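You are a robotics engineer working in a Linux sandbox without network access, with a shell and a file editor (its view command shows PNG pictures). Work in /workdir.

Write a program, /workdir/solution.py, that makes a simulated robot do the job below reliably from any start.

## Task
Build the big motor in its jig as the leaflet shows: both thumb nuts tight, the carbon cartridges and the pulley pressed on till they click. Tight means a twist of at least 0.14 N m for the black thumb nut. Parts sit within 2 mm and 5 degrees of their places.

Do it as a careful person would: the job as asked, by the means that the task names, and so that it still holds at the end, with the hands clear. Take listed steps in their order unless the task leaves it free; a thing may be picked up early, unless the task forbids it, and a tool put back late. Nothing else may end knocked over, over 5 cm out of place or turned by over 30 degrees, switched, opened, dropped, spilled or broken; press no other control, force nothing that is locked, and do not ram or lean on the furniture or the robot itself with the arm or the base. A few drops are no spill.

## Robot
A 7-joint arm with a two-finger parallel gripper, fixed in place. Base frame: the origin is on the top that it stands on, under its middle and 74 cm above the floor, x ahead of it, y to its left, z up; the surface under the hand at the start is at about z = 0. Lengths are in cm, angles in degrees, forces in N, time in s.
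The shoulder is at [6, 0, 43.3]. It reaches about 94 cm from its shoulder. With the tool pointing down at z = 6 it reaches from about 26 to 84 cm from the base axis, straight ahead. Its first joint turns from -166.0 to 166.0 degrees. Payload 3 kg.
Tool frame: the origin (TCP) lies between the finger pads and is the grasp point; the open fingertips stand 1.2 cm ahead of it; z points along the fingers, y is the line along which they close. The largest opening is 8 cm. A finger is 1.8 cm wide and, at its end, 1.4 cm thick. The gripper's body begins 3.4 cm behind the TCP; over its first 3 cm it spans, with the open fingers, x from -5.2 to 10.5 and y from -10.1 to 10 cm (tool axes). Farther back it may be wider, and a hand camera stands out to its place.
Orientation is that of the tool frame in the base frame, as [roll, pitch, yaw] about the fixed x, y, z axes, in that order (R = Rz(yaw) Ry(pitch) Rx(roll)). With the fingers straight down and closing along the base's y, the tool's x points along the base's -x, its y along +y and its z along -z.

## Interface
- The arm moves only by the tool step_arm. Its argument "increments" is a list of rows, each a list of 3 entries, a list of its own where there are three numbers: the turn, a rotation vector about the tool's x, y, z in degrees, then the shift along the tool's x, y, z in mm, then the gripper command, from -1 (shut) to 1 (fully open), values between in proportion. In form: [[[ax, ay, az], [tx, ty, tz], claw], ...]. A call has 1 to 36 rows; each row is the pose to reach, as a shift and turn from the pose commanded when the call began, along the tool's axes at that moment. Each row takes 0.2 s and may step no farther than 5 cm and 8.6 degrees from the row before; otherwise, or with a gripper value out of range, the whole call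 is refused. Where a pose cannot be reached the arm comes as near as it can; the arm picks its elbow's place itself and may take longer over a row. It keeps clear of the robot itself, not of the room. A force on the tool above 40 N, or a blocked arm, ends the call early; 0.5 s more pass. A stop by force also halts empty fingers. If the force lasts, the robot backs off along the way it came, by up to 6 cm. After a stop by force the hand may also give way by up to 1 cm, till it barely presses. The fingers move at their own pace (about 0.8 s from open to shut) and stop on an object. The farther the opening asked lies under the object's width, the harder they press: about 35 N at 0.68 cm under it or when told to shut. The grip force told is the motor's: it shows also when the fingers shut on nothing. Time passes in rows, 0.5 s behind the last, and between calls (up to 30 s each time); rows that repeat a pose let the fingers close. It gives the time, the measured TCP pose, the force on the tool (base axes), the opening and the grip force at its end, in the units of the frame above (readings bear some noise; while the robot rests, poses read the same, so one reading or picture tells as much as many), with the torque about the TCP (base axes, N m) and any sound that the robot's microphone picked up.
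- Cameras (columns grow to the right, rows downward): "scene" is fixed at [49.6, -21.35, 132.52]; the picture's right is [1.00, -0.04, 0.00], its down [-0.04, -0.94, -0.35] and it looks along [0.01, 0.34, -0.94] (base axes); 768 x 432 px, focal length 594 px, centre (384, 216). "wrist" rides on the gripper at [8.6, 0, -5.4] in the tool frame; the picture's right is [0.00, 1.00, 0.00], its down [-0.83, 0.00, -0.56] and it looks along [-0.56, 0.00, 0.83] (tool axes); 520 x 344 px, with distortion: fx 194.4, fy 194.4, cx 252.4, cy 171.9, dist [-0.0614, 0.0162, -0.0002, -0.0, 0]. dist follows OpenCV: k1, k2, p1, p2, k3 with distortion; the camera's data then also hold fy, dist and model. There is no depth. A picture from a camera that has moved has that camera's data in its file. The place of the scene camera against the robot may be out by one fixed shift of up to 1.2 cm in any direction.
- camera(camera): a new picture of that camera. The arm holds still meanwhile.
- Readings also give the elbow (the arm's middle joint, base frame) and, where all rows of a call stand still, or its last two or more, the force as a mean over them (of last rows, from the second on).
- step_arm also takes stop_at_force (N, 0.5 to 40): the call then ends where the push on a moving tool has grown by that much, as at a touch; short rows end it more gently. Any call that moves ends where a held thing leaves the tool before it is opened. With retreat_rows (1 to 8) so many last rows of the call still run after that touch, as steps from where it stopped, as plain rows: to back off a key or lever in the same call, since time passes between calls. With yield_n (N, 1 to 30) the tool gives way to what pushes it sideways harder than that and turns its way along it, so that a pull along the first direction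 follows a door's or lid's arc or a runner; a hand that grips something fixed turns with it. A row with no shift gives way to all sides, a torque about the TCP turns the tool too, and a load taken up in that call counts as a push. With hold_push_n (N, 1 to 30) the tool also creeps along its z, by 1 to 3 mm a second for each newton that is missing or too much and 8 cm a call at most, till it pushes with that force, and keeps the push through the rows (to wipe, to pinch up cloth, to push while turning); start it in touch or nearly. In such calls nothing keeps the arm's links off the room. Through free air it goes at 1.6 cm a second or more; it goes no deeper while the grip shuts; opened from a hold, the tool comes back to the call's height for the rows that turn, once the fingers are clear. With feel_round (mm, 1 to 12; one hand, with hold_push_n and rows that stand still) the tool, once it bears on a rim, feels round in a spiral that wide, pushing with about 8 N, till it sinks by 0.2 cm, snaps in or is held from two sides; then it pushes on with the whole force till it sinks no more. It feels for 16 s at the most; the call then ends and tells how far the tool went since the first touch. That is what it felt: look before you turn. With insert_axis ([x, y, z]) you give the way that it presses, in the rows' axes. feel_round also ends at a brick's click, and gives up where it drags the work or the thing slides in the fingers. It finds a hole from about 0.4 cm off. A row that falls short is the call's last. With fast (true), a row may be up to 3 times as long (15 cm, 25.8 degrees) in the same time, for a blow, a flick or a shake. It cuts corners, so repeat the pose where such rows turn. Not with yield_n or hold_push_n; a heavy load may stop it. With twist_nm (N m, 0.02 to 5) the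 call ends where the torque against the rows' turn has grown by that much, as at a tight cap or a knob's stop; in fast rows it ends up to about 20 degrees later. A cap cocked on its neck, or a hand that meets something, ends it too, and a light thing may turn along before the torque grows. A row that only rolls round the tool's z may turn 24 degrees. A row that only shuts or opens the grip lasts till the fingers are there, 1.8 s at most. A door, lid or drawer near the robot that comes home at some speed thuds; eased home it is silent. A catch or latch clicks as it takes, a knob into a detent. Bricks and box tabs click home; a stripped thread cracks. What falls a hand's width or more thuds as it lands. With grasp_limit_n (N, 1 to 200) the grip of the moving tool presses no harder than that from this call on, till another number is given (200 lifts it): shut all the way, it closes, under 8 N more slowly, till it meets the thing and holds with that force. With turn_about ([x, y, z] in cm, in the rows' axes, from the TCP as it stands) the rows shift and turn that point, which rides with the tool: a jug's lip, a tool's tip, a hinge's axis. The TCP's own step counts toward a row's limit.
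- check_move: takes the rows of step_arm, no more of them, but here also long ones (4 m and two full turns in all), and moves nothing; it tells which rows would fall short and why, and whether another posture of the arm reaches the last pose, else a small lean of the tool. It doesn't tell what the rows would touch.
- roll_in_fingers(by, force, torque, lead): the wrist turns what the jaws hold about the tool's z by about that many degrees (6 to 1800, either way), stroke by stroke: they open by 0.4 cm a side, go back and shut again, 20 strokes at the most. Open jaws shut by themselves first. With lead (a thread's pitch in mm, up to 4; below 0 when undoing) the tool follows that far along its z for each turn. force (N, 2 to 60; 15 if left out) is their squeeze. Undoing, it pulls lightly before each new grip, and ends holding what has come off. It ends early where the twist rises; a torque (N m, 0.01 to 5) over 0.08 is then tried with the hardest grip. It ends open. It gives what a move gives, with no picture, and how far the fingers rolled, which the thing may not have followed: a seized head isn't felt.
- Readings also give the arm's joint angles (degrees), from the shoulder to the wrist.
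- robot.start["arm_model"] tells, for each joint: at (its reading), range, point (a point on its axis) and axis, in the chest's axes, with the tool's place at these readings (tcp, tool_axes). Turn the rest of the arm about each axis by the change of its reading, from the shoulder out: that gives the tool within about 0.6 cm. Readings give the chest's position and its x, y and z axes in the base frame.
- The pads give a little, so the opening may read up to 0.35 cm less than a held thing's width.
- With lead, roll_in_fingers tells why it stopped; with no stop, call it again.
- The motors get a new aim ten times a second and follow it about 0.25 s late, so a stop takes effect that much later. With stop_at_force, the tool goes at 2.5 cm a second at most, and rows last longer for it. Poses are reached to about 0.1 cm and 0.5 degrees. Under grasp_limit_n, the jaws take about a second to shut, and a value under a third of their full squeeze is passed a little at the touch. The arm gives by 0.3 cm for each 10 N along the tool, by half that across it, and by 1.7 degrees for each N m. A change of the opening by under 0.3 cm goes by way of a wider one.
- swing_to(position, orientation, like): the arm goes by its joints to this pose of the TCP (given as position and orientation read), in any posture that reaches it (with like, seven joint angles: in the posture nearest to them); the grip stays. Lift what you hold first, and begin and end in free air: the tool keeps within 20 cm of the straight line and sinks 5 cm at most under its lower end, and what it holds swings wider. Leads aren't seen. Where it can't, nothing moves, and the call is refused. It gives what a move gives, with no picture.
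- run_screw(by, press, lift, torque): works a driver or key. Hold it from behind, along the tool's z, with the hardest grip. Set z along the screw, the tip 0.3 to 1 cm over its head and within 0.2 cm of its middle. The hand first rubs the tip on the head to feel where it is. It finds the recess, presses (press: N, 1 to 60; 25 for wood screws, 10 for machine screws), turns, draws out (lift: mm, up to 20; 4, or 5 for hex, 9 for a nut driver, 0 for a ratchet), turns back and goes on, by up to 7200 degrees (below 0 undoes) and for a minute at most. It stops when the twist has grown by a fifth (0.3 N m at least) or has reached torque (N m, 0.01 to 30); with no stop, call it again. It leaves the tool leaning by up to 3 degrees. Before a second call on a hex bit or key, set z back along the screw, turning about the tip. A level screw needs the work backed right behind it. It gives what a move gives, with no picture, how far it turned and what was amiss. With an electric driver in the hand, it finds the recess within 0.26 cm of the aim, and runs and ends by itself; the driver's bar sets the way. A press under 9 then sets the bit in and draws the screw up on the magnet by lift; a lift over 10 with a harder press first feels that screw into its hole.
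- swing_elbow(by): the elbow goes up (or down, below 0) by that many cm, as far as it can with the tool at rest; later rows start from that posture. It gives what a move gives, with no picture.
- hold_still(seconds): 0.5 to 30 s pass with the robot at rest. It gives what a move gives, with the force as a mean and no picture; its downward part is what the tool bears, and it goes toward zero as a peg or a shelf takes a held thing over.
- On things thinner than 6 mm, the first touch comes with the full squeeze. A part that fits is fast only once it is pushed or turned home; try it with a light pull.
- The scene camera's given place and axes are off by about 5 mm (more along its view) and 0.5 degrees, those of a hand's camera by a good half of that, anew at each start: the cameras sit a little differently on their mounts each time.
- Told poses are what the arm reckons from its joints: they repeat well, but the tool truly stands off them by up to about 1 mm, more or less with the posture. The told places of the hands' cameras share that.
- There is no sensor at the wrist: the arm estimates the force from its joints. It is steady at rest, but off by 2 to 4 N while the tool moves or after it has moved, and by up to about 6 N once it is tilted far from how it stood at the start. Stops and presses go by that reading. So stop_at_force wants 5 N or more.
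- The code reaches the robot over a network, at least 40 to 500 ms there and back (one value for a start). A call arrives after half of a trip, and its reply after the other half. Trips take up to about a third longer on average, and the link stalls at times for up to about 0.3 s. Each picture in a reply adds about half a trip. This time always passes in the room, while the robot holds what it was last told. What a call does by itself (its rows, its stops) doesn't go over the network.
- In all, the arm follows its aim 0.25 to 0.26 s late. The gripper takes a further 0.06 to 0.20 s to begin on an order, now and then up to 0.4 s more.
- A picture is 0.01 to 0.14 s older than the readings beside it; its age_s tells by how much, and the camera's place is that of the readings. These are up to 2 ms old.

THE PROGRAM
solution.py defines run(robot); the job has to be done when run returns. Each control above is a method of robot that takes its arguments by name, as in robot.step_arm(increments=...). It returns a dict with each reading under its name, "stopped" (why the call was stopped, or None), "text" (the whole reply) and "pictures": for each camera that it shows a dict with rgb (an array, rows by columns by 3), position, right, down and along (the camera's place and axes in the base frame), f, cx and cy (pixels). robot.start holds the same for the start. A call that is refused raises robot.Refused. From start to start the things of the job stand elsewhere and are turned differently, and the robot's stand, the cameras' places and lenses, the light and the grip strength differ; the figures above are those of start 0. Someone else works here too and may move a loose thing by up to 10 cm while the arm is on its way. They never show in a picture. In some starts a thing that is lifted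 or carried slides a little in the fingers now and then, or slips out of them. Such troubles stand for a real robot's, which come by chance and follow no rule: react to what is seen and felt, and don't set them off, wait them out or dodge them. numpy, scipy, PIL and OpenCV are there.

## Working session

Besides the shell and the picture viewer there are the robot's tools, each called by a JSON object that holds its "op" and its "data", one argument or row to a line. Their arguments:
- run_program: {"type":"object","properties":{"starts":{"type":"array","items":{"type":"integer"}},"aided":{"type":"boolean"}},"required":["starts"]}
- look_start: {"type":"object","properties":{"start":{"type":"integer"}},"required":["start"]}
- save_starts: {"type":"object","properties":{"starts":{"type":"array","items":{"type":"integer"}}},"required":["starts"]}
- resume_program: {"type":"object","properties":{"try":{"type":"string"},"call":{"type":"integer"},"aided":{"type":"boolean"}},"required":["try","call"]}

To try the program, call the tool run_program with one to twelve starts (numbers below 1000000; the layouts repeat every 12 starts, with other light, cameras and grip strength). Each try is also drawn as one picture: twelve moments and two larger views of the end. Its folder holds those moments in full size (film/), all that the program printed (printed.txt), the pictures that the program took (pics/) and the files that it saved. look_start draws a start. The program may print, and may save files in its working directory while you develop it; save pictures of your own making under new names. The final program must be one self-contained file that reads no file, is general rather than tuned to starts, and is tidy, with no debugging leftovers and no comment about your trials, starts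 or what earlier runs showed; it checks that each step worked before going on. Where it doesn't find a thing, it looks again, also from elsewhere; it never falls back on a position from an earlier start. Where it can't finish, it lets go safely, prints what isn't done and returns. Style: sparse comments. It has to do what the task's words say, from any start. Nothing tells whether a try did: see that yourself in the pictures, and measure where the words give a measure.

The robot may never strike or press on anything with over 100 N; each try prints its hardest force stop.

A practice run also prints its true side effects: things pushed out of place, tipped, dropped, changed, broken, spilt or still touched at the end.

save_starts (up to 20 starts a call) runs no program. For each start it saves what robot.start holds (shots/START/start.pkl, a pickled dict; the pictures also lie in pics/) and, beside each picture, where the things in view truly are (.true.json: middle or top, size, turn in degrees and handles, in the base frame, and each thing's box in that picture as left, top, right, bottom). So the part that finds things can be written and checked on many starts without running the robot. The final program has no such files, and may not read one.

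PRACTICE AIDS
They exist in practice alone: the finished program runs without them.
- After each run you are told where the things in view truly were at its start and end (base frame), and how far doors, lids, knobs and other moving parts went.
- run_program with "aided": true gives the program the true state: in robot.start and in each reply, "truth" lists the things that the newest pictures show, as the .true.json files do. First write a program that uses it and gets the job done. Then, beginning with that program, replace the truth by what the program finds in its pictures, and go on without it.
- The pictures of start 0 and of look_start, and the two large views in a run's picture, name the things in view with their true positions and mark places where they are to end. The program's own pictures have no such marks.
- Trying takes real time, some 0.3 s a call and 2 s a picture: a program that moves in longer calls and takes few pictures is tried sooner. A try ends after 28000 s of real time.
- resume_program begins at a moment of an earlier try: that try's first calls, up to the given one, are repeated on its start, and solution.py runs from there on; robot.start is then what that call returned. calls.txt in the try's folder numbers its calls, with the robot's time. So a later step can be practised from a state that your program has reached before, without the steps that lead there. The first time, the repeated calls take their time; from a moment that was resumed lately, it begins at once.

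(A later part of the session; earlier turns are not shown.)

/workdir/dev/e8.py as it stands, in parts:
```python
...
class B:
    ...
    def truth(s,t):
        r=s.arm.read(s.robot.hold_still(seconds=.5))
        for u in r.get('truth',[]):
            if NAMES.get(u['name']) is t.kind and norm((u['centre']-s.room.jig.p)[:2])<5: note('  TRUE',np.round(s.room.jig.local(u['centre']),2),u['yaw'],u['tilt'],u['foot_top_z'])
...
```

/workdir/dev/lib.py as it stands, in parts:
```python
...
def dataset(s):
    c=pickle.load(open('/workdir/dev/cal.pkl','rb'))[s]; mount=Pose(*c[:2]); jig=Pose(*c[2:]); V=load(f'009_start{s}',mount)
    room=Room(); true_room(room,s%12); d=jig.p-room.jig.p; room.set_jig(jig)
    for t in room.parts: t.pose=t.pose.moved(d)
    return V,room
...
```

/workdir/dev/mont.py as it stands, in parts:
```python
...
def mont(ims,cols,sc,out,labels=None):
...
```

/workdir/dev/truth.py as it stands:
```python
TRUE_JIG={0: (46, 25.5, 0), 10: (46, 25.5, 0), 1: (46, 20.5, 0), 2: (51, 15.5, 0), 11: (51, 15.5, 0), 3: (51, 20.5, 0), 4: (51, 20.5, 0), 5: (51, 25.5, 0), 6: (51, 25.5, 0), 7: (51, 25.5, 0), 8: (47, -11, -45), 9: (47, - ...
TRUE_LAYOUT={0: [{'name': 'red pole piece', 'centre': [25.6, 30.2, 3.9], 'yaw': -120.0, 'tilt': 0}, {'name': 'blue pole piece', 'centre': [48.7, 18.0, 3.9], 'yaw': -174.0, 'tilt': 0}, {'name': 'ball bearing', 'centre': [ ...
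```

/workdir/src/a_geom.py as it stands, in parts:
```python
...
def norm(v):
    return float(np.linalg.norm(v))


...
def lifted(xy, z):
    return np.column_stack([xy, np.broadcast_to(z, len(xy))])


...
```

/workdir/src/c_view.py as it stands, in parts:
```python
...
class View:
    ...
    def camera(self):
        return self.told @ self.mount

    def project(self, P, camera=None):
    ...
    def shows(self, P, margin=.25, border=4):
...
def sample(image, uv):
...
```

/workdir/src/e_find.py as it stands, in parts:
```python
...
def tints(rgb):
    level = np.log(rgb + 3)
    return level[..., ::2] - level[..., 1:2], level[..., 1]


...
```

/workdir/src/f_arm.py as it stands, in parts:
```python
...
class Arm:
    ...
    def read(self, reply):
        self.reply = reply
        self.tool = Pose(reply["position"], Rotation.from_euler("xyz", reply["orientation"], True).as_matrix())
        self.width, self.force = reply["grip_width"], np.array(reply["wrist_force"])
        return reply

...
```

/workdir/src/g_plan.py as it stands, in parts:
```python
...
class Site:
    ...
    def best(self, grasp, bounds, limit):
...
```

```bash
cd /workdir; cat dev/e8.py dev/devhead.py dev/mk.sh dev/fake.py dev/lib.py dev/d1.py
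```

```text
import os
def note(*a):
    print(*[np.round(k,2) if isinstance(k,(float,np.ndarray,np.floating)) else k for k in a],file=open('log.txt','a'))
STEPS=[(BEARING,at(z=2.9),3.3,.2),(BLUE_POLE,at(z=2.8,yaw=180),3.3,0),(RED_POLE,at(z=2.8),3.3,0),(ARMATURE,at(z=2.05),5.,0),(SPACER,at(z=7.8),12.97,0),(HOUSING,at(z=2.4),7.8,.7),(PLATE,at(z=8.4),10.6,0),(BEARING,at(z=9.4),12.97,0),
 (NUT,at(-3.3,0,9.4),10.6,0),(NUT,at(3.3,0,9.4),10.6,0),(CARTRIDGE,at(0,2.04,7.8),9.4,0),(CARTRIDGE,at(0,-2.04,7.8),9.4,0),(IMPELLER,at(z=10.1),12.97,0),(PULLEY,at(z=11.9),12.97,0)]
class B:
    def __init__(s,robot):
        s.robot=robot; s.room=Room(); s.arm=Arm(robot,s.room)
    def save(s,name):
        pickle.dump(dict(mount=(s.arm.mount.p,s.arm.mount.R),jig=(s.room.jig.p,s.room.jig.R),aim=(s.arm.aim.p,s.arm.aim.R),opening=s.arm.opening,
            parts=[(t.kind.name,t.pose.p,t.pose.R,t.fitted) for t in s.room.parts]),open(name+'.pkl','wb'))
    def others(s,t): return lambda v: s.room.in_the_way(v.camera.p,t.middle,t.shape.radius,t)
    def see(s,p,d,yaw,pitch,tag):
        g=s.arm.vantage(p,d,yaw,pitch); s.arm.follow(s.arm.route(g),4.8,8.4,1); note(" see",s.arm.tool.gap(g),np.array(s.arm.reply["joint angles"])); s.arm.resync(.5); return keep(s.arm.look(),tag)
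    def setup(s):
        room,a=s.room,s.arm; true_room(room,which(s.robot)); J=room.jig; az=a.kinematics.polar(J)[0]
        V=[s.see(J([0,0,4]),d,az+yaw,pitch,'bell') for yaw,pitch,d in ((150,25,18),(100,0,15),(50,30,20),(0,5,17),(-50,25,17),(-90,0,15))]
        jig,q=calibrate(V,J,a.mount,s.others(room.fixed[0])); room.set_jig(jig); note('jig',jig.p-J.p,q,a.mount.p)
        for t in room.parts:
            t.pose=t.pose.moved(jig.p-J.p); t.pose.p[2]+=(PEG_SHOULDER+jig.p[2] if t.kind is BEARING else room.floor(t.middle,.3))-t.pose(t.shape.hull)[:,2].min()
    def pick(s,t,st):
        a,room=s.arm,s.room; t.pose=st.pose; yaw=heading(st.tool.R[:,1])-90
        a.opening=8; v1=s.see(t.middle,16,yaw+(60 if a.kinematics.polar(st.tool)[5]<45 else -60),20,t.kind.name+' far')
        a.opening=min(8,st.opening+1.5)
        rise=max(2.5,t.pose(t.shape.hull)[:,2].max()-st.tool.p[2]+2.)
        a.travel(st.tool.moved(st.way*rise/st.way[2])); v2=keep(a.look(),t.kind.name+' hover')
        p=refine(t.shape,t.pose,[v1,v2],[.5,.5,.04,.2,.2,4],others=s.others(t),reaches=(4,3,2,1.5,1.5))
        p2=refine(t.shape,p,[v2],[.07,.07,.02,.1,.1,1],others=s.others(t),reaches=(2,1.5,1.5))
        note(' pick',p.p-t.pose.p,p2.p-p.p,'ov',st.grasp.overlap,'lean',angle(st.tool.axis,-Z))
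        t.pose=st.pose=p2; a.opening=st.opening
        a.go(st.tool.moved(st.way*rise/st.way[2]),hold=2); r=a.go(st.tool,step=.5,stop_at_force=8,hold=1); e0=a.tool.p-st.tool.p
        a.fingers(0,t.kind.squeeze); a.go(a.aim,hold=1); note(' grip',r and r[:30],e0,a.tool.p-st.tool.p,a.width,a.reply['gripper_force'],a.force)
        room.held=t; a.in_hand=a.tool.inv()@t.pose
        a.shift(st.way*rise/st.way[2],step=1.5); 
        a.go(a.overhead(a.aim),hold=1); s.inhand(keep(a.look(),t.kind.name+' up'))
    def inhand(s,v):
        a,t=s.arm,s.room.held; p0=a.tool@a.in_hand
        p=refine(t.shape,p0,[v],[.1,.04,.06,.6,2,1],axes=a.tool.R,reaches=(4,3,2,1.5,1.5),margin=.12,others=lambda v:s.room.in_the_way(v.camera.p,p0(t.shape.middle),t.shape.radius))
        note(' inhand',(p(t.shape.middle)-p0(t.shape.middle))@a.tool.R,rotvec(p.R@p0.R.T)@a.tool.R,a.width); a.in_hand=a.tool.inv()@p
        SHOTS[-1]['fit']=[(t.kind.name,p.p,p.R)]
    def anchor(s,v):
        room=s.room; J=room.jig; t=room.held
        g=Group([(BELL,Pose())]+[(k.shape,J.inv()@k.pose) for k in room.parts if k.fitted],np.array([0,0,6.]))
        oth=[Thing(t.shape,s.arm.tool@s.arm.in_hand),room.fixed[1]] if t else [room.fixed[1]]
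        p=refine(g,J,[v],[.08,.08,.04,.05,.05,.3],others=lambda v:oth,reaches=(2.5,2,1.5))
        note(' anchor',(p.p-J.p)@s.arm.tool.R,p.yaw-J.yaw); SHOTS[-1]['jig']=(p.p,p.R); return p
    def align(s,step):
        kind,seat,entry,short=step; a,room=s.arm,s.room
        t=min([k for k in room.parts if k.kind is kind and not k.fitted],key=lambda k:norm(k.pose.p-room.jig.p)); goal=room.jig@seat
        note(kind.name,'t',a.reply['t'],'calls',s.robot.n)
        st,en=choose(Site(a,t,kind.stances(t.pose)),Site(a,t,kind.stances(goal.moved(Z*short),flips=False),plays=(.7,),upward=True))
        s.pick(t,st)
        local=room.jig.inv()@en.pose.moved(-Z*short); up=entry-seat.p[2]
        tool=lambda J,z:(J@local).moved(Z*z)@a.in_hand.inv()
        a.travel(tool(room.jig,up+.8)); v=keep(a.look(),kind.name+' over'); s.inhand(v); J=s.anchor(v)
        if kind in (SPACER,):
            arm_=[k for k in room.parts if k.kind is ARMATURE][0]; p0=J@room.jig.inv()@arm_.pose
            p=refine(arm_.shape,p0,[v],[.08,.08,.03,1,1,.1],others=lambda v:[Thing(t.shape,a.tool@a.in_hand)]+room.things(arm_)[:1]); d=(p(Z*10.9)-p0(Z*10.9))*[1,1,0]; note(' shaft',d); J=J.moved(d)
        s.settle(tool(J,up+.5)); s.settle(tool(J,up+.2))
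        return t,en,(lambda z:tool(J,z)),J,local
    def settle(s,g):
        a=s.arm; out=[]
        for k in range(3):
            a.go(g,step=.5,hold=1); e=a.tool.p-g.p; out.append(e); 
            if norm(e[:2])<.035: break
            a.aim=a.aim.moved(.8*e*[1,1,.5])
        note(' settle',*out)
    def load(s,path):
        d=pickle.load(open(path,'rb')); a=s.arm; a.mount.p,a.mount.R=d['mount']; s.room.set_jig(Pose(*d['jig'])); a.opening=d['opening']; K={k.name:k for k in KIT}
        for n,p,R,f in d['parts']:
            t=Thing(K[n].shape,Pose(p,R),K[n]); t.fitted=f; s.room.parts.append(t)
    def state(s,tag,r,J):
        a=s.arm; p=J.inv()@a.tool@a.in_hand; note(' ',tag,r and r[:40],'at',p.p,'aimz',(J.inv()@a.aim@a.in_hand).p[2],'F',a.force,'T',np.array(a.reply['ft_torque']),a.reply.get('sound') or '',[k[:90] for k in a.reply['text'].split('\n') if 'sound' in k or 'click' in k]); return p.p[2]
    def release(s,t,en,seat):
        a,room=s.arm,s.room; a.fingers(en.opening); a.go(a.aim,hold=1); room.held=None; t.fitted=True; t.pose=room.jig@seat
        a.shift(Z*2.5,step=1); a.opening=5; a.go(a.overhead(a.aim),hold=1); v=keep(a.look(),t.kind.name+' done'); s.truth(t)
    def truth(s,t):
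        r=s.arm.read(s.robot.hold_still(seconds=.5))
        for u in r.get('truth',[]):
            if NAMES.get(u['name']) is t.kind and norm((u['centre']-s.room.jig.p)[:2])<5: note('  TRUE',np.round(s.room.jig.local(u['centre']),2),u['yaw'],u['tilt'],u['foot_top_z'])
class Count:
    def __init__(s,r):
        s.r=r; s.n=0; s.start=r.start; s.Refused=r.Refused
        if 'wrist' not in r.start['pictures']:
            old=pickle.load(open('/workdir/shots/2/start.pkl','rb')); s.start=old; s.now=r.start
    def __getattr__(s,k):
        def f(**kw):
            s.n+=1; r=getattr(s.r,k)(**kw)
            if 'heard' in r['text']: note('   HEARD',[x for x in r['text'].split('\n') if 'heard' in x],r.get('heard'),r['t'])
            return r
        return f
def run(robot):
    try: go(Count(robot))
    except Exception: traceback.print_exc()
    finally: dump()

def press(b,t,en,seat,force=15,opening=1.05,deep=.5):
    a,room=b.arm,b.room; top=(room.jig@seat)(Z*t.shape.height)
    a.fingers(en.opening); room.held=None; a.shift(Z*(top[2]+1.7-a.tool.p[2]),step=.5); a.fingers(opening)
    g=Pose(top+Z*1.2,a.aim.R); b.settle(g.moved(Z*.5)); r=a.go(g.moved(-Z*deep),step=.1,stop_at_force=force); note('  press',r and r[:30],a.tool.p-g.p,a.force,a.reply['text'][-200:] if force>15 else ''); a.shift(Z*.8,step=.5); a.resync()
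def insert(b,step,tool,J,goal,slack=.2):
    a=b.arm; seat=step[1].p[2]
    r=a.go(tool(goal-.3*(goal==0)),step=.2,stop_at_force=7); z=b.state('down',r,J)
    for rep in range(3):
      for rad,ang in [(r,k) for r in (.07,.14,.21) for k in (0,120,240)]:
        if z<seat+goal+slack: return z
        if rad==.07 and ang==0: c=tool(z-seat-.2); z0=z
        a.follow([c.moved(rot(Z*(ang+k))@X*rad) for k in (0,40,80,120)]); z=b.state(f'rub{rad},{ang}',None,J)
        if z<z0-.13:
            a.resync(); r=a.shift(Z*(seat+goal-z-.3*(goal==0)),step=.2,stop_at_force=7); z=b.state('down',r,J); break
      else: return z
    return z
def pole(b,step,tool,J,local):
    a=b.arm; out=(J@local).R[:,1]; seat=2.8
    b.settle(tool(.65).moved(out*.22))
    r=a.go(tool(.05).moved(out*.22),step=.1,stop_at_force=6); z0=b.state('land',r,J)
    for k in (.1,0,-.08,-.16,-.24):
        a.go(tool(max(z0-seat-.18,-.1)).moved(out*k),step=.06,hold=1); z=b.state(f'slide{k}',None,J)
        if z<z0-.1 or z<seat+.08: break
    a.resync(); r=a.shift(Z*(seat-z-.25),step=.1,stop_at_force=10); z=b.state('down',r,J)
    b.inhand(keep(a.look(),'seated'))
def tail(rep):
    t=rep['text']; return ' | '.join(k for k in t.split('\n') if not any(k.startswith(p) for p in ('t:','position','orientation','wrist_force','mean force','ft_torque','grip','joint','elbow','chest')))[:400]
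def tz(b): return np.array(b.arm.reply['ft_torque'])[2]
def nutyaw(b,x):
    r=b.arm.read(b.robot.hold_still(seconds=.5))
    return [(u['yaw'],u['foot_top_z'][0],u['tilt']) for u in r.get('truth',[]) if 'nut' in u['name'] and norm((u['centre']-b.room.jig((x,0,0)))[:2])<1.5]
def nut(b,t,en,step,tool,J):
    a,robot=b.arm,b.robot; x=step[1].p[0]
    r=a.go(tool(0),step=.15,stop_at_force=6); z=b.state('down',r,J); keep(a.look(),'nut on')
    a.fingers(3.); a.resync()
    mid=min((J.yaw,J.yaw+180),key=lambda k:abs(a.kinematics.polar(Pose(a.tool.p,pointing(k)))[5]-45))
    c=J((x,0,0)); pose=lambda ang,z:Pose((c[0],c[1],J.p[2]+z+.6+1.2),pointing(mid-ang))
    a.shift(Z*3.5,step=1); a.go(pose(-50,z+3.5)); b.settle(pose(-50,z+1.2)); b.settle(pose(-50,z)); z0=z; turned=0
    a.squeeze=200.
    for k in range(8):
        rows=[]
        for _ in range(3):
            for w,angs in ((1.7,(-50,-26.5,-3,20,43,52)),(2.7,(52,28.5,5,-18.5,-42,-50))):
                a.opening=w; rows+=[a.row(Pose(a.aim.p,pointing(mid-g))) for g in angs]
        rep=a.read(robot.step_arm(increments=rows[:(36 if k<7 else 12)],grasp_limit_n=200)); a.aim=Pose(a.aim.p,pointing(mid+50)); turned+=300
        z=max(9.4,z0-turned/360*.08); e=a.tool.p-pose(0,z).p
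        if k>5: note('  S',k,rep['t'],rep['stopped'],e,a.width,a.force,nutyaw(b,x))
        a.resync(.5); a.go(pose(-50,z))
    for sq in (0,8,8,15,25,35,200,200):
        a.go(pose(-30,9.4)); b.settle(pose(-24,9.4)); t0=tz(b); a.fingers(0 if sq else 3.,sq or 10.); out=[(a.width,a.reply['gripper_force'],tz(b))]
        for g in range(-18,31,6):
            a.go(Pose(a.aim.p,pointing(mid-g)),hold=1); out.append((a.width,tz(b)))
        a.fingers(3.); a.go(a.aim); note('  sq',sq,'open',t0,tz(b),*out,nutyaw(b,x)); a.resync(.5)
def push(b,t,en,step,tool,J):
    a=b.arm
    for f in (12,25):
        a.resync(); r=a.go(tool(-.7),step=.1,stop_at_force=f); b.state(f'push{f}',r,J); note('   ',tail(a.reply)); b.truth(t)
    a.resync()
def go(robot):
    b=B(robot); a=b.arm
    if RESUME:
        b.load(RESUME[0]); a.read(robot.hold_still(seconds=.5)); a.aim=a.tool; a.lens=a.tool.inv()@a.look().told
    else: b.setup()
    for i,step in list(enumerate(STEPS))[RESUME[1] if RESUME else 0:LAST]:
        if i in (9,10,11): continue
        b.save(f'state{i}'); note('STATE',i,robot.n)
        t,en,tool,J,local=b.align(step); kind=step[0]
        if a.width<.3: note('LOST'); return
        if kind in (RED_POLE,BLUE_POLE): pole(b,step,tool,J,local)
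        elif kind is NUT: nut(b,t,en,step,tool,J)
        elif kind is BEARING: insert(b,step,tool,J,step[3],.25 if i==0 else .45)
        else: insert(b,step,tool,J,step[3],.6 if kind in (CARTRIDGE,PULLEY) else .2)
        if kind is BEARING: press(b,t,en,step[1])
        if kind in (CARTRIDGE,PULLEY): push(b,t,en,step,tool,J)
        b.release(t,en,step[1])
    b.save(f'state{LAST}'); note('end',robot.n)
RESUME=('/workdir/runs/015_start38/state8.pkl',8); LAST=14


import pickle, time, traceback
SHOTS = []
def keep(v, tag='', **kw):
    c = v.told
    SHOTS.append(dict(rgb=v.rgb.astype(np.uint8), position=c.p, right=c.R[:, 0], down=c.R[:, 1], along=c.R[:, 2], f=v.focal[0], fy=v.focal[1],
                      cx=v.centre[0] + .5, cy=v.centre[1] + .5, dist=v.dist, p=v.tool.p, R=v.tool.R, w=v.width, tag=tag, mount=(v.mount.p, v.mount.R), **kw))
    return v
def dump():
    pickle.dump(SHOTS, open('shots.pkl', 'wb'))
NAMES = {'ball bearing': BEARING, 'blue pole piece': BLUE_POLE, 'red pole piece': RED_POLE, 'armature': ARMATURE, 'brass spacer': SPACER,
         'steel motor housing': HOUSING, 'motor end plate': PLATE, 'black thumb nut': NUT, 'carbon cartridge': CARTRIDGE,
         'white impeller': IMPELLER, 'brass pulley': PULLEY}
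def true_thing(t):
    k = NAMES[t['name']]
    R = rot(Z * t['yaw']) @ rot((X if k.turns == 1 else Y) * t['tilt']) @ rot(Z * 180 * (k is BLUE_POLE))
    return Thing(k.shape, Pose(np.array(t['centre']) - R @ k.shape.middle, R), k)
def true_room(room, L):
    x, y, w = TRUE_JIG[L]
    room.set_jig(at(x, y, 0, w))
    room.parts = [true_thing(t) for t in TRUE_LAYOUT[L] if t['name'] in NAMES]
def which(robot):
    T = robot.start['truth']
    return max(range(12), key=lambda L: sum(any(u['name'] == t['name'] and norm(np.subtract(u['centre'], t['centre'])) < .5 for u in TRUE_LAYOUT[L]) for t in T))
#!/bin/bash
cd /workdir; cat src/*.py dev/devhead.py dev/truth.py "$@" > solution.py; python3 -m py_compile solution.py && date
"""kinematic stand-in, to catch slips in the code before a real run"""
import pickle,sys,numpy as np,json
from scipy.spatial.transform import Rotation as Ro
class Fake:
    class Refused(Exception): pass
    def __init__(s,n):
        s.start=pickle.load(open(f'/workdir/shots/{n}/start.pkl','rb'))
        s.start['truth']=json.load(open(f'/workdir/shots/{n}/pics/000_scene.true.json'))['things']
        s.p=np.array(s.start['position']); s.R=Ro.from_euler('xyz',s.start['orientation'],True).as_matrix(); s.t=0; s.w=8;s.calls=0
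        c=s.start['pictures']['wrist']; s.c={k:s.R.T@(np.array(c[k])-(s.p if k=='position' else 0)) for k in ('position','right','down','along')}
    def step_arm(s,increments,**k):
        assert len(increments)<=36
        la,lt=np.zeros(3),np.zeros(3)
        for a,t,g in increments:
            d=np.degrees((Ro.from_rotvec(la,True).inv()*Ro.from_rotvec(a,True)).as_rotvec())
            assert np.linalg.norm(np.subtract(t,lt))<=50 and (np.linalg.norm(d)<=8.6 or np.linalg.norm(d[:2])<.1 and abs(d[2])<=24); la,lt=a,t
        s.p=s.p+s.R@t/10; s.R=s.R@Ro.from_rotvec(a,True).as_matrix(); s.t+=.2*len(increments)+.7; s.w=max(1,4*(g+1)); s.calls+=1
        return dict(s.start,position=s.p,orientation=Ro.from_matrix(s.R).as_euler('xyz',True),t=s.t,grip_width=s.w,text='')
    def hold_still(s,seconds): return s.step_arm([[[0,0,0],[0,0,0],s.w/4-1]])
    def roll_in_fingers(s,**k): return s.hold_still(1)
    def check_move(s,increments): return dict(text='ok')
    def camera(s,camera):
        c=dict(s.start['pictures'][camera]); c.update({k:s.R@v+(s.p if k=='position' else 0) for k,v in s.c.items()}); return dict(pictures={camera:c},text='')
if __name__=='__main__':
    import os; sys.path.insert(0,'/workdir'); os.chdir('/tmp'); import solution
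    for n in eval(sys.argv[1]): solution.run(Fake(n))
import glob,pickle,sys,os
for f in sorted(glob.glob('/workdir/src/*.py')):
    exec(compile(open(f).read(),f,'exec'))
sys.path.insert(0,'/workdir/dev')
from mont import mont
def load(run,mount=None):
    S=pickle.load(open(f'/workdir/runs/{run}/shots.pkl','rb')); mount=mount or Pose()
    V=[]
    for s in S:
        v=View(s,Pose(s['p'],s['R']),s['w'],mount); v.tag=s.get('tag'); v.raw=s; V.append(v)
    return V
def overlay(v,items,half=None,sc=4,centre=None,flip=True,margin=.25,others=()):
    uvs=[seen_edges(v,sh,po,others,spacing=2.5,margin=margin)[1] for sh,po in items]
    c=v.project(items[0][1](items[0][0].middle)) if centre is None else np.array(centre)
    if half is None: half=int(items[0][0].radius*v.scale(items[0][1](items[0][0].middle))*1.2+5)
    o=np.round(c-half).astype(int)
    im=cv2.warpAffine(v.rgb,np.array([[1/sc,0,o[0]],[0,1/sc,o[1]]],float),(int(2*half*sc),)*2,flags=cv2.INTER_CUBIC|cv2.WARP_INVERSE_MAP).clip(0,255)
    im=(255*(im/255)**.75).astype(np.uint8)
    for uv,col in zip(uvs,[(0,255,0),(0,255,255),(255,0,255),(255,255,0)]*9):
        for p in uv: cv2.circle(im,tuple(np.round((p-o)*sc*16).astype(int).tolist()),16,col,-1,cv2.LINE_AA,4)
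    return np.ascontiguousarray(im[::-1,::-1]) if flip else im
def rzmap(views,pose,rs,zs,a0=0,a1=360,n=72):
    ring=arc(1,a0,a1,n); out=np.zeros((len(zs),len(rs)))
    for v in views:
        P=np.zeros((len(zs),len(rs),n,3)); P[...,:2]=rs[None,:,None,None]*ring; P[...,2]=zs[:,None,None]
        uv=v.project(pose(P)); t=unit(v.project(pose(P+.01*lifted(ring[:,::-1]*(-1,1),0)))-uv); nn=t[...,::-1]*(1,-1)
        a,b=sample(v.rgb,uv+.5*nn),sample(v.rgb,uv-.5*nn)
        out+=np.sqrt(np.linalg.norm(a-b,axis=-1)/(12+.25*(a+b).mean(-1)/2)).mean(-1)
    return out/len(views)
def peaks(M,rs,zs,k=10):
    from scipy.ndimage import maximum_filter
    m=(M==maximum_filter(M,7)); idx=np.argwhere(m); idx=idx[np.argsort(-M[m])][:k]
    return [(round(rs[j],2),round(zs[i],2),round(M[i,j],2)) for i,j in idx]
for f in ('devhead','truth'): exec(compile(open(f'/workdir/dev/{f}.py').read(),f,'exec'))
def dataset(s):
    c=pickle.load(open('/workdir/dev/cal.pkl','rb'))[s]; mount=Pose(*c[:2]); jig=Pose(*c[2:]); V=load(f'009_start{s}',mount)
    room=Room(); true_room(room,s%12); d=jig.p-room.jig.p; room.set_jig(jig)
    for t in room.parts: t.pose=t.pose.moved(d)
    return V,room
def close_views(V,t):
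    return [v for v in V if v.tag==t.kind.name and angle(v.camera.axis,t.middle-v.camera.p)<8]
KINDS={k.name:k for k in KIT}
def shots(run):
    S=pickle.load(open(f'/workdir/runs/{run}/shots.pkl','rb')); V=[]
    for s in S:
        v=View(s,Pose(s['p'],s['R']),s['w'],Pose(*s['mount'])); v.tag=s.get('tag'); v.raw=s; V.append(v)
    return V
def show(v,half=70,sc=3.5,dz=2.,draw=True):
    items=[(KINDS[n].shape,Pose(p,R)) for n,p,R in v.raw.get('fit',[])]+([(BELL,Pose(*v.raw['jig']))] if 'jig' in v.raw else [])
    im=overlay(v,items if draw and items else [(BELL,at(0,0,-900))],half=half,sc=sc,centre=v.project(v.tool(Z*dz)),margin=.12)
    cv2.putText(im,v.tag,(3,14),0,.5,(255,255,0),1); return im
exec(open('/workdir/dev/lib.py').read())
import time
def wood_of(V,J):
    gb=J(lifted(np.mgrid[-35:35:1.,-8:22:1.].reshape(2,-1).T,1.8))
    return np.median(np.vstack([tints(sample(v.smooth,v.project(gb[v.shows(gb)])))[0] for v in V]),0)
def same(a,b):
    if a.kind is not b.kind or norm(a.middle-b.middle)>.7: return False
    c=a.pose.axis@b.pose.axis
    return (abs(c) if a.kind.reversible else c)>.9
def desc(t,J): return f"{t.kind.name.split()[-1 if 'pole' not in t.kind.name else 0][:6]}({J.local(t.middle)[0]:.0f},{J.local(t.middle)[1]:.0f})t{angle(t.pose.axis,Z):.0f}"
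if __name__=='__main__':
  print([(k.name,k.colour) for k in KIT])
  for s in eval(sys.argv[1]):
    V,room=dataset(s); J=room.jig; T=list(room.parts); room.parts=[]; room.wood=wood_of([v for v in V if v.tag=='over'],J)
    t0=time.time(); F=Finder(room,[v for v in V if v.tag in('survey','bell')]); t1=time.time(); n=len(F.spots()); found=F.search()
    ok=[f for f in found if any(same(f,t) for t in T)]
    print(s,f'{t1-t0:.0f}+{time.time()-t1:.0f}s spots {n} ok {len(ok)}','low',[f'{desc(f,J)} q{f.quality:.2f}' for f in ok if f.quality<.45],
      'MISS',[desc(t,J) for t in T if not any(same(f,t) for f in found)],'FALSE',[f'{desc(f,J)} q{f.quality:.2f} e{f.evidence:.1f}' for f in found if f not in ok],flush=True)
```

View /workdir/start0/pics/000_scene.png

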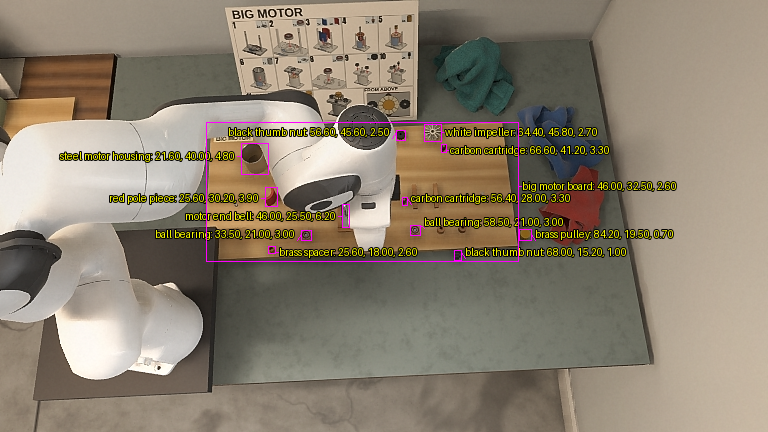

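```bash
cd /workdir; cat dev/mont.py; cat > dev/s1.py <<'E'
exec(open('/workdir/dev/lib.py').read())
s=int(sys.argv[1]); V,room=dataset(s)
W=[v for v in V if v.tag in sys.argv[2].split(',')]
ims=[np.ascontiguousarray(v.rgb.astype(np.uint8)[::-1,::-1]) for v in W]
while len(ims)%3: ims.append(ims[0]*0)
im=np.vstack([np.hstack(ims[i:i+3]) for i in range(0,len(ims),3)])
cv2.imwrite('/workdir/pics/v.png',im[...,::-1])
E
python3 dev/s1.py 38 over,survey
```

```text
import sys,pickle,cv2,numpy as np
def mont(ims,cols,sc,out,labels=None):
    ims=[cv2.resize(np.ascontiguousarray(i),None,fx=sc,fy=sc,interpolation=cv2.INTER_CUBIC) for i in ims]
    h=max(i.shape[0] for i in ims); w=max(i.shape[1] for i in ims)
    rows=(len(ims)+cols-1)//cols
    M=np.zeros((rows*h,cols*w,3),np.uint8)
    for k,i in enumerate(ims):
        if labels: cv2.putText(i,str(labels[k]),(3,14),0,.5,(255,255,0),1)
        M[k//cols*h:k//cols*h+i.shape[0],k%cols*w:k%cols*w+i.shape[1]]=i
    cv2.imwrite(out,M[:,:,::-1])
if __name__=='__main__':
    S=pickle.load(open(sys.argv[1]+'/shots.pkl','rb'))
    idx=eval(sys.argv[2]); idx=list(idx) if idx is not None else range(len(S))
    cols=int(sys.argv[3]); sc=float(sys.argv[4])
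    flip=len(sys.argv)>5 and 'f' in sys.argv[5]
    crop=eval(sys.argv[6]) if len(sys.argv)>6 else None
    ims=[S[i]['rgb'] for i in idx]
    if crop: ims=[i[crop[1]:crop[3],crop[0]:crop[2]] for i in ims]
    if flip: ims=[i[::-1,::-1] for i in ims]
    mont(ims,cols,sc,'/workdir/pics/v.png',[f"{i} {S[i].get('tag','')}" for i in idx])
    print(len(S))
```

View /workdir/pics/v.png

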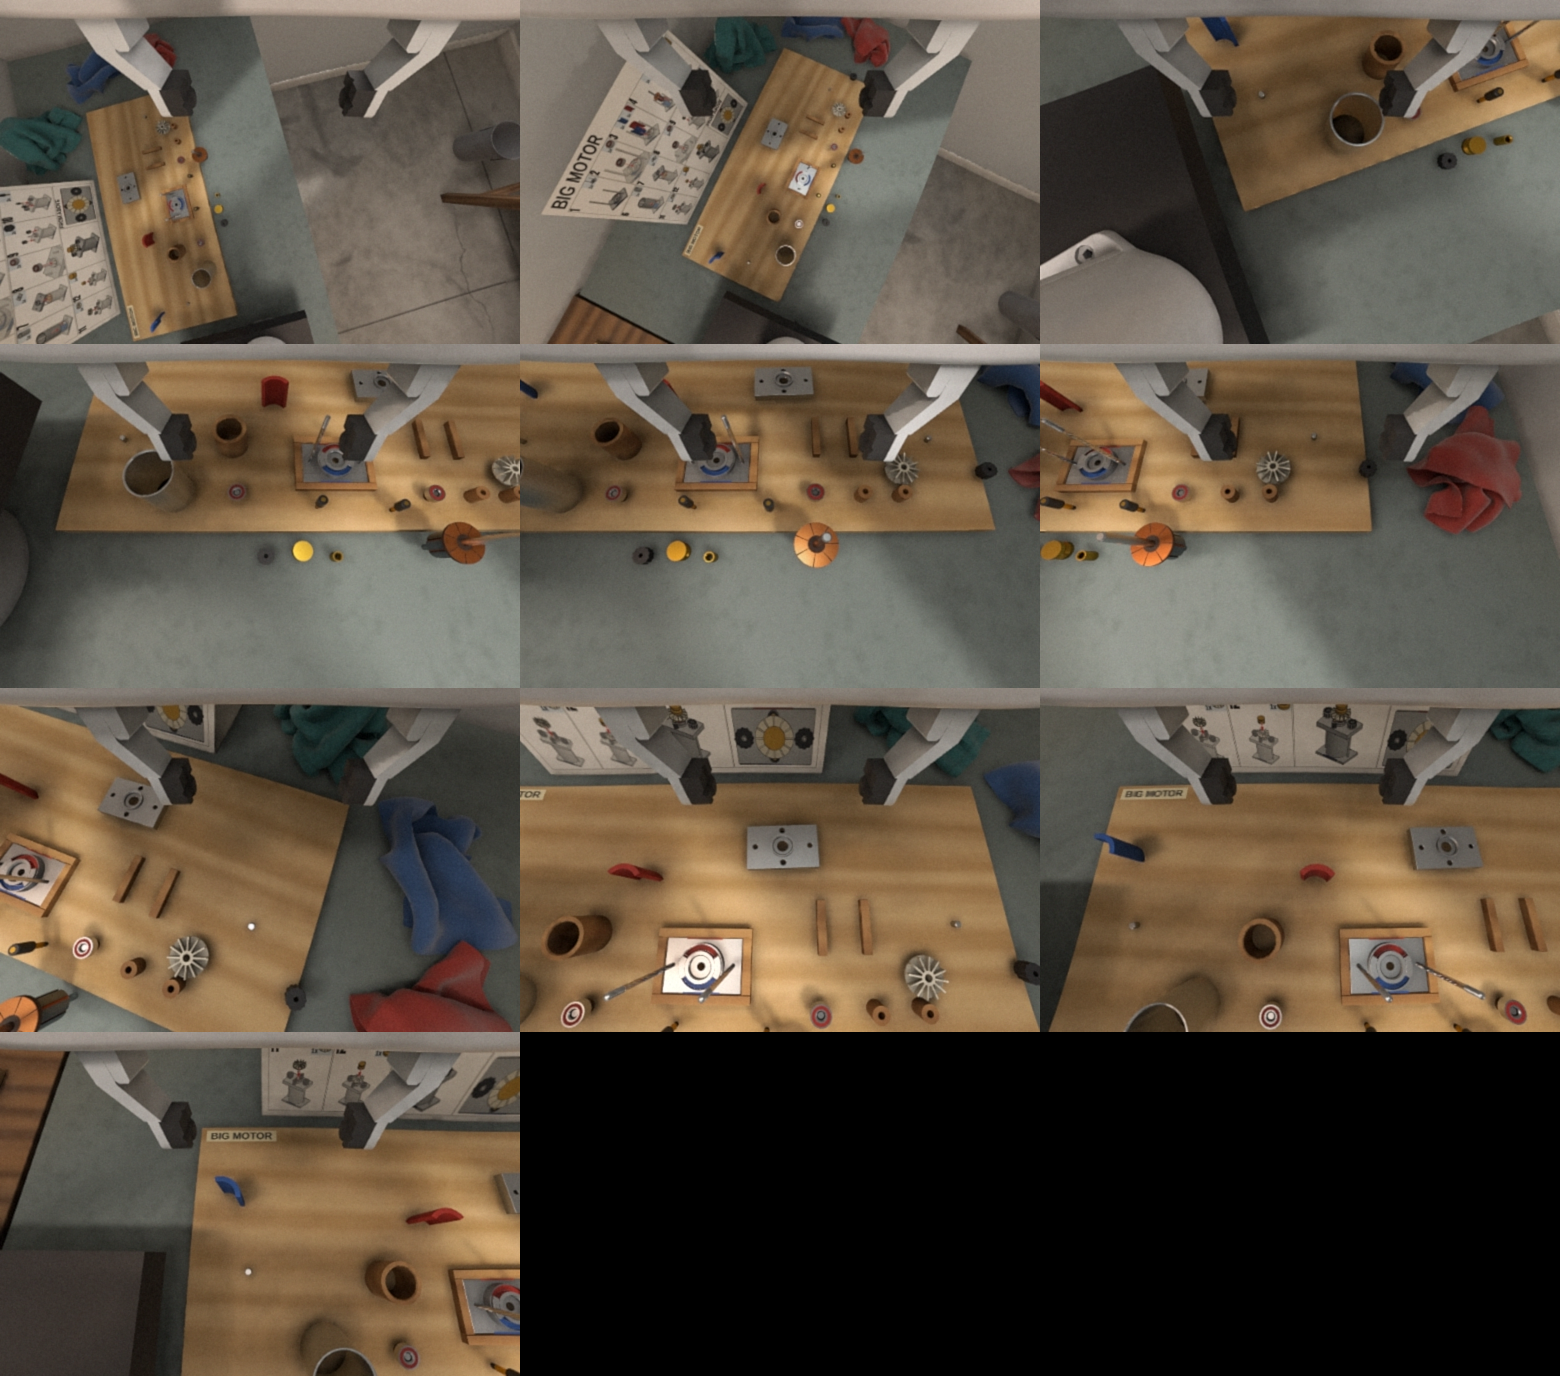

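```bash
cd /workdir; cat > dev/s2.py <<'E'
exec(open('/workdir/dev/lib.py').read())
ims=[]
for s in range(36,48):
    V,room=dataset(s); J=room.jig; sc=4
    g=np.mgrid[45:-35:-1/sc,-55:70:1/sc][::-1].transpose(1,2,0); P=J(lifted(g.reshape(-1,2),0.5))
    out=np.zeros((len(P),3)); best=np.full(len(P),1e9)
    for v in V:
        if v.tag in('over','survey'):
            d=np.linalg.norm((P-v.camera.p)[:,:2],axis=1)/(v.camera.p[2])+v.camera.p[2]/100; ok=v.shows(P,.5)&(d<best); out[ok]=sample(v.rgb,v.project(P[ok])); best[ok]=d[ok]
    im=np.ascontiguousarray((255*(out.reshape(*g.shape[:2],3)/255)**.7).astype(np.uint8))
    for x in (-40,40,45): cv2.line(im,((x+55)*sc,0),((x+55)*sc,999),(255,255,0),1)
    for y in (25,-20): cv2.line(im,(0,(45-y)*sc),(999,(45-y)*sc),(255,255,0),1)
    ims.append(im)
mont(ims,3,1,'/workdir/pics/v.png',list(range(12)))
print(sorted({t['name'] for L in TRUE_LAYOUT for t in (L if isinstance(L,list) else TRUE_LAYOUT[L])}))
E
python3 dev/s2.py
```

```text
['armature', 'ball bearing', 'big motor board', 'black thumb nut', 'blue pole piece', 'brass pulley', 'brass spacer', 'carbon cartridge', 'leaflet', 'motor end bell', 'motor end plate', 'red pole piece', 'steel motor housing', 'white impeller']
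```

View /workdir/pics/v.png

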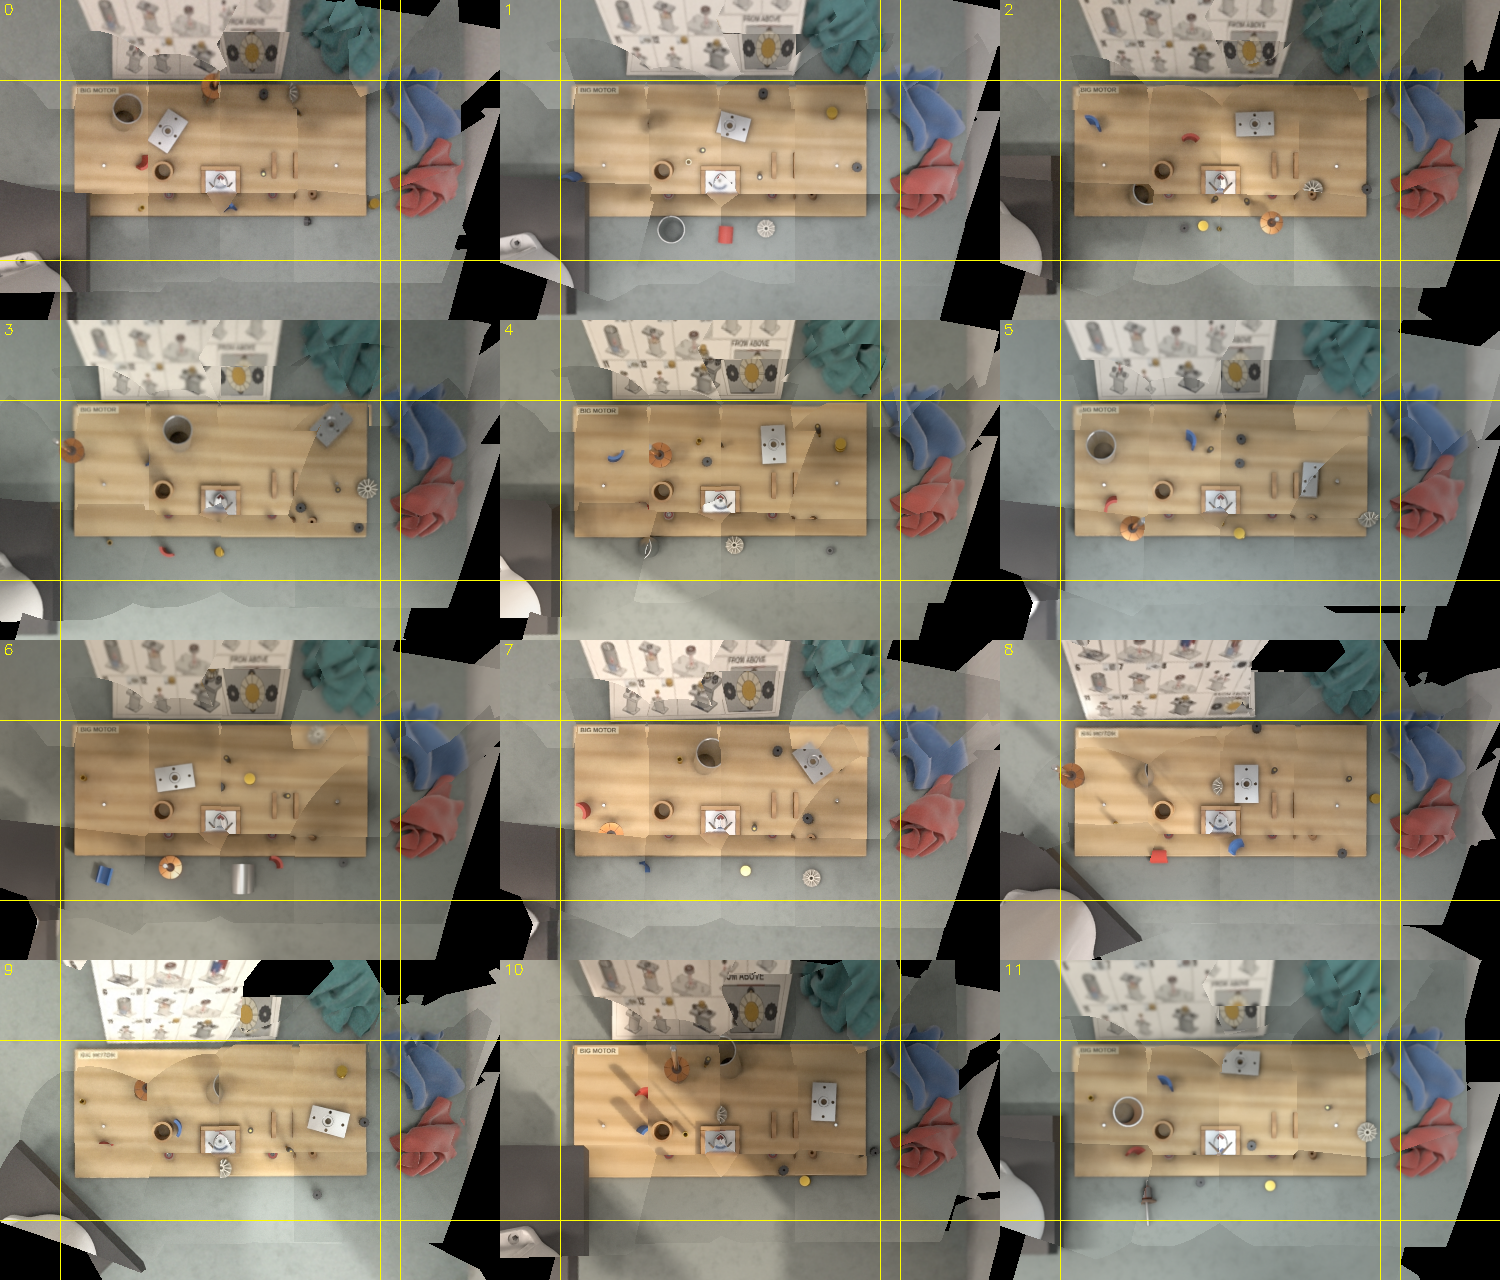

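```bash
cd /workdir; cat > dev/s3.py <<'E'
exec(open('/workdir/dev/lib.py').read())
for s in (36,38,44):
    V,room=dataset(s); J=room.jig
    g=np.mgrid[15:65:.5,-15:48:.5].reshape(2,-1).T; top=np.zeros(len(g))
    for z in np.arange(.5,10,.5):
        P=J(lifted(g,z)); n=np.zeros(len(g)); c=np.zeros(len(g))
        for v in V:
            ok=v.shows(P,.5); t=tints(sample(v.smooth,v.project(P[ok])))[0]
            n[ok]+=1; c[ok]+=(t[:,0]>.6)|(t[:,0]<-.25)
        top[(n>3)&(c>=.93*n)&((g[:,0]>38)|(g[:,1]>24))]=z
    print(s,'far end by x:',[(x,top[(g[:,0]==x)&(g[:,1]<24)].max()) for x in (41,42,43,44,45,46,48,50,52)])
    print('  back by y:',[(y,top[(g[:,1]==y)&(g[:,0]<41)].max()) for y in (25,26,27,28,29,30,32,34)])
E
python3 dev/s3.py | sed 's/np.float64//g'; python3 - <<'E'
exec(open('/workdir/dev/truth.py').read())
for L in range(12):
    print(L,[(t['centre'],t['yaw'],t['foot_top_z']) for t in TRUE_LAYOUT[L] if t['name']=='leaflet'],TRUE_JIG[L])
E
```

```text
36 far end by x: [(41, (0.0)), (42, (6.0)), (43, (6.5)), (44, (6.5)), (45, (6.0)), (46, (5.5)), (48, (5.0)), (50, (4.5)), (52, (3.0))]
  back by y: [(25, (9.5)), (26, (9.5)), (27, (9.5)), (28, (9.0)), (29, (8.5)), (30, (8.0)), (32, (7.0)), (34, (6.0))]
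38 far end by x: [(41, (0.0)), (42, (6.5)), (43, (6.5)), (44, (7.0)), (45, (6.5)), (46, (6.0)), (48, (5.5)), (50, (4.5)), (52, (3.0))]
  back by y: [(25, (7.0)), (26, (7.0)), (27, (6.0)), (28, (5.5)), (29, (5.5)), (30, (4.5)), (32, (3.0)), (34, (2.0))]
44 far end by x: [(41, (7.5)), (42, (9.5)), (43, (9.5)), (44, (9.0)), (45, (9.0)), (46, (8.5)), (48, (5.5)), (50, (4.0)), (52, (3.5))]
  back by y: [(25, (9.5)), (26, (9.0)), (27, (8.0)), (28, (7.5)), (29, (7.0)), (30, (6.0)), (32, (4.5)), (34, (3.5))]
0 [] (46, 25.5, 0)Traceback (most recent call last):
  File "<stdin>", line 3, in <module>
KeyError: 'foot_top_z'
```

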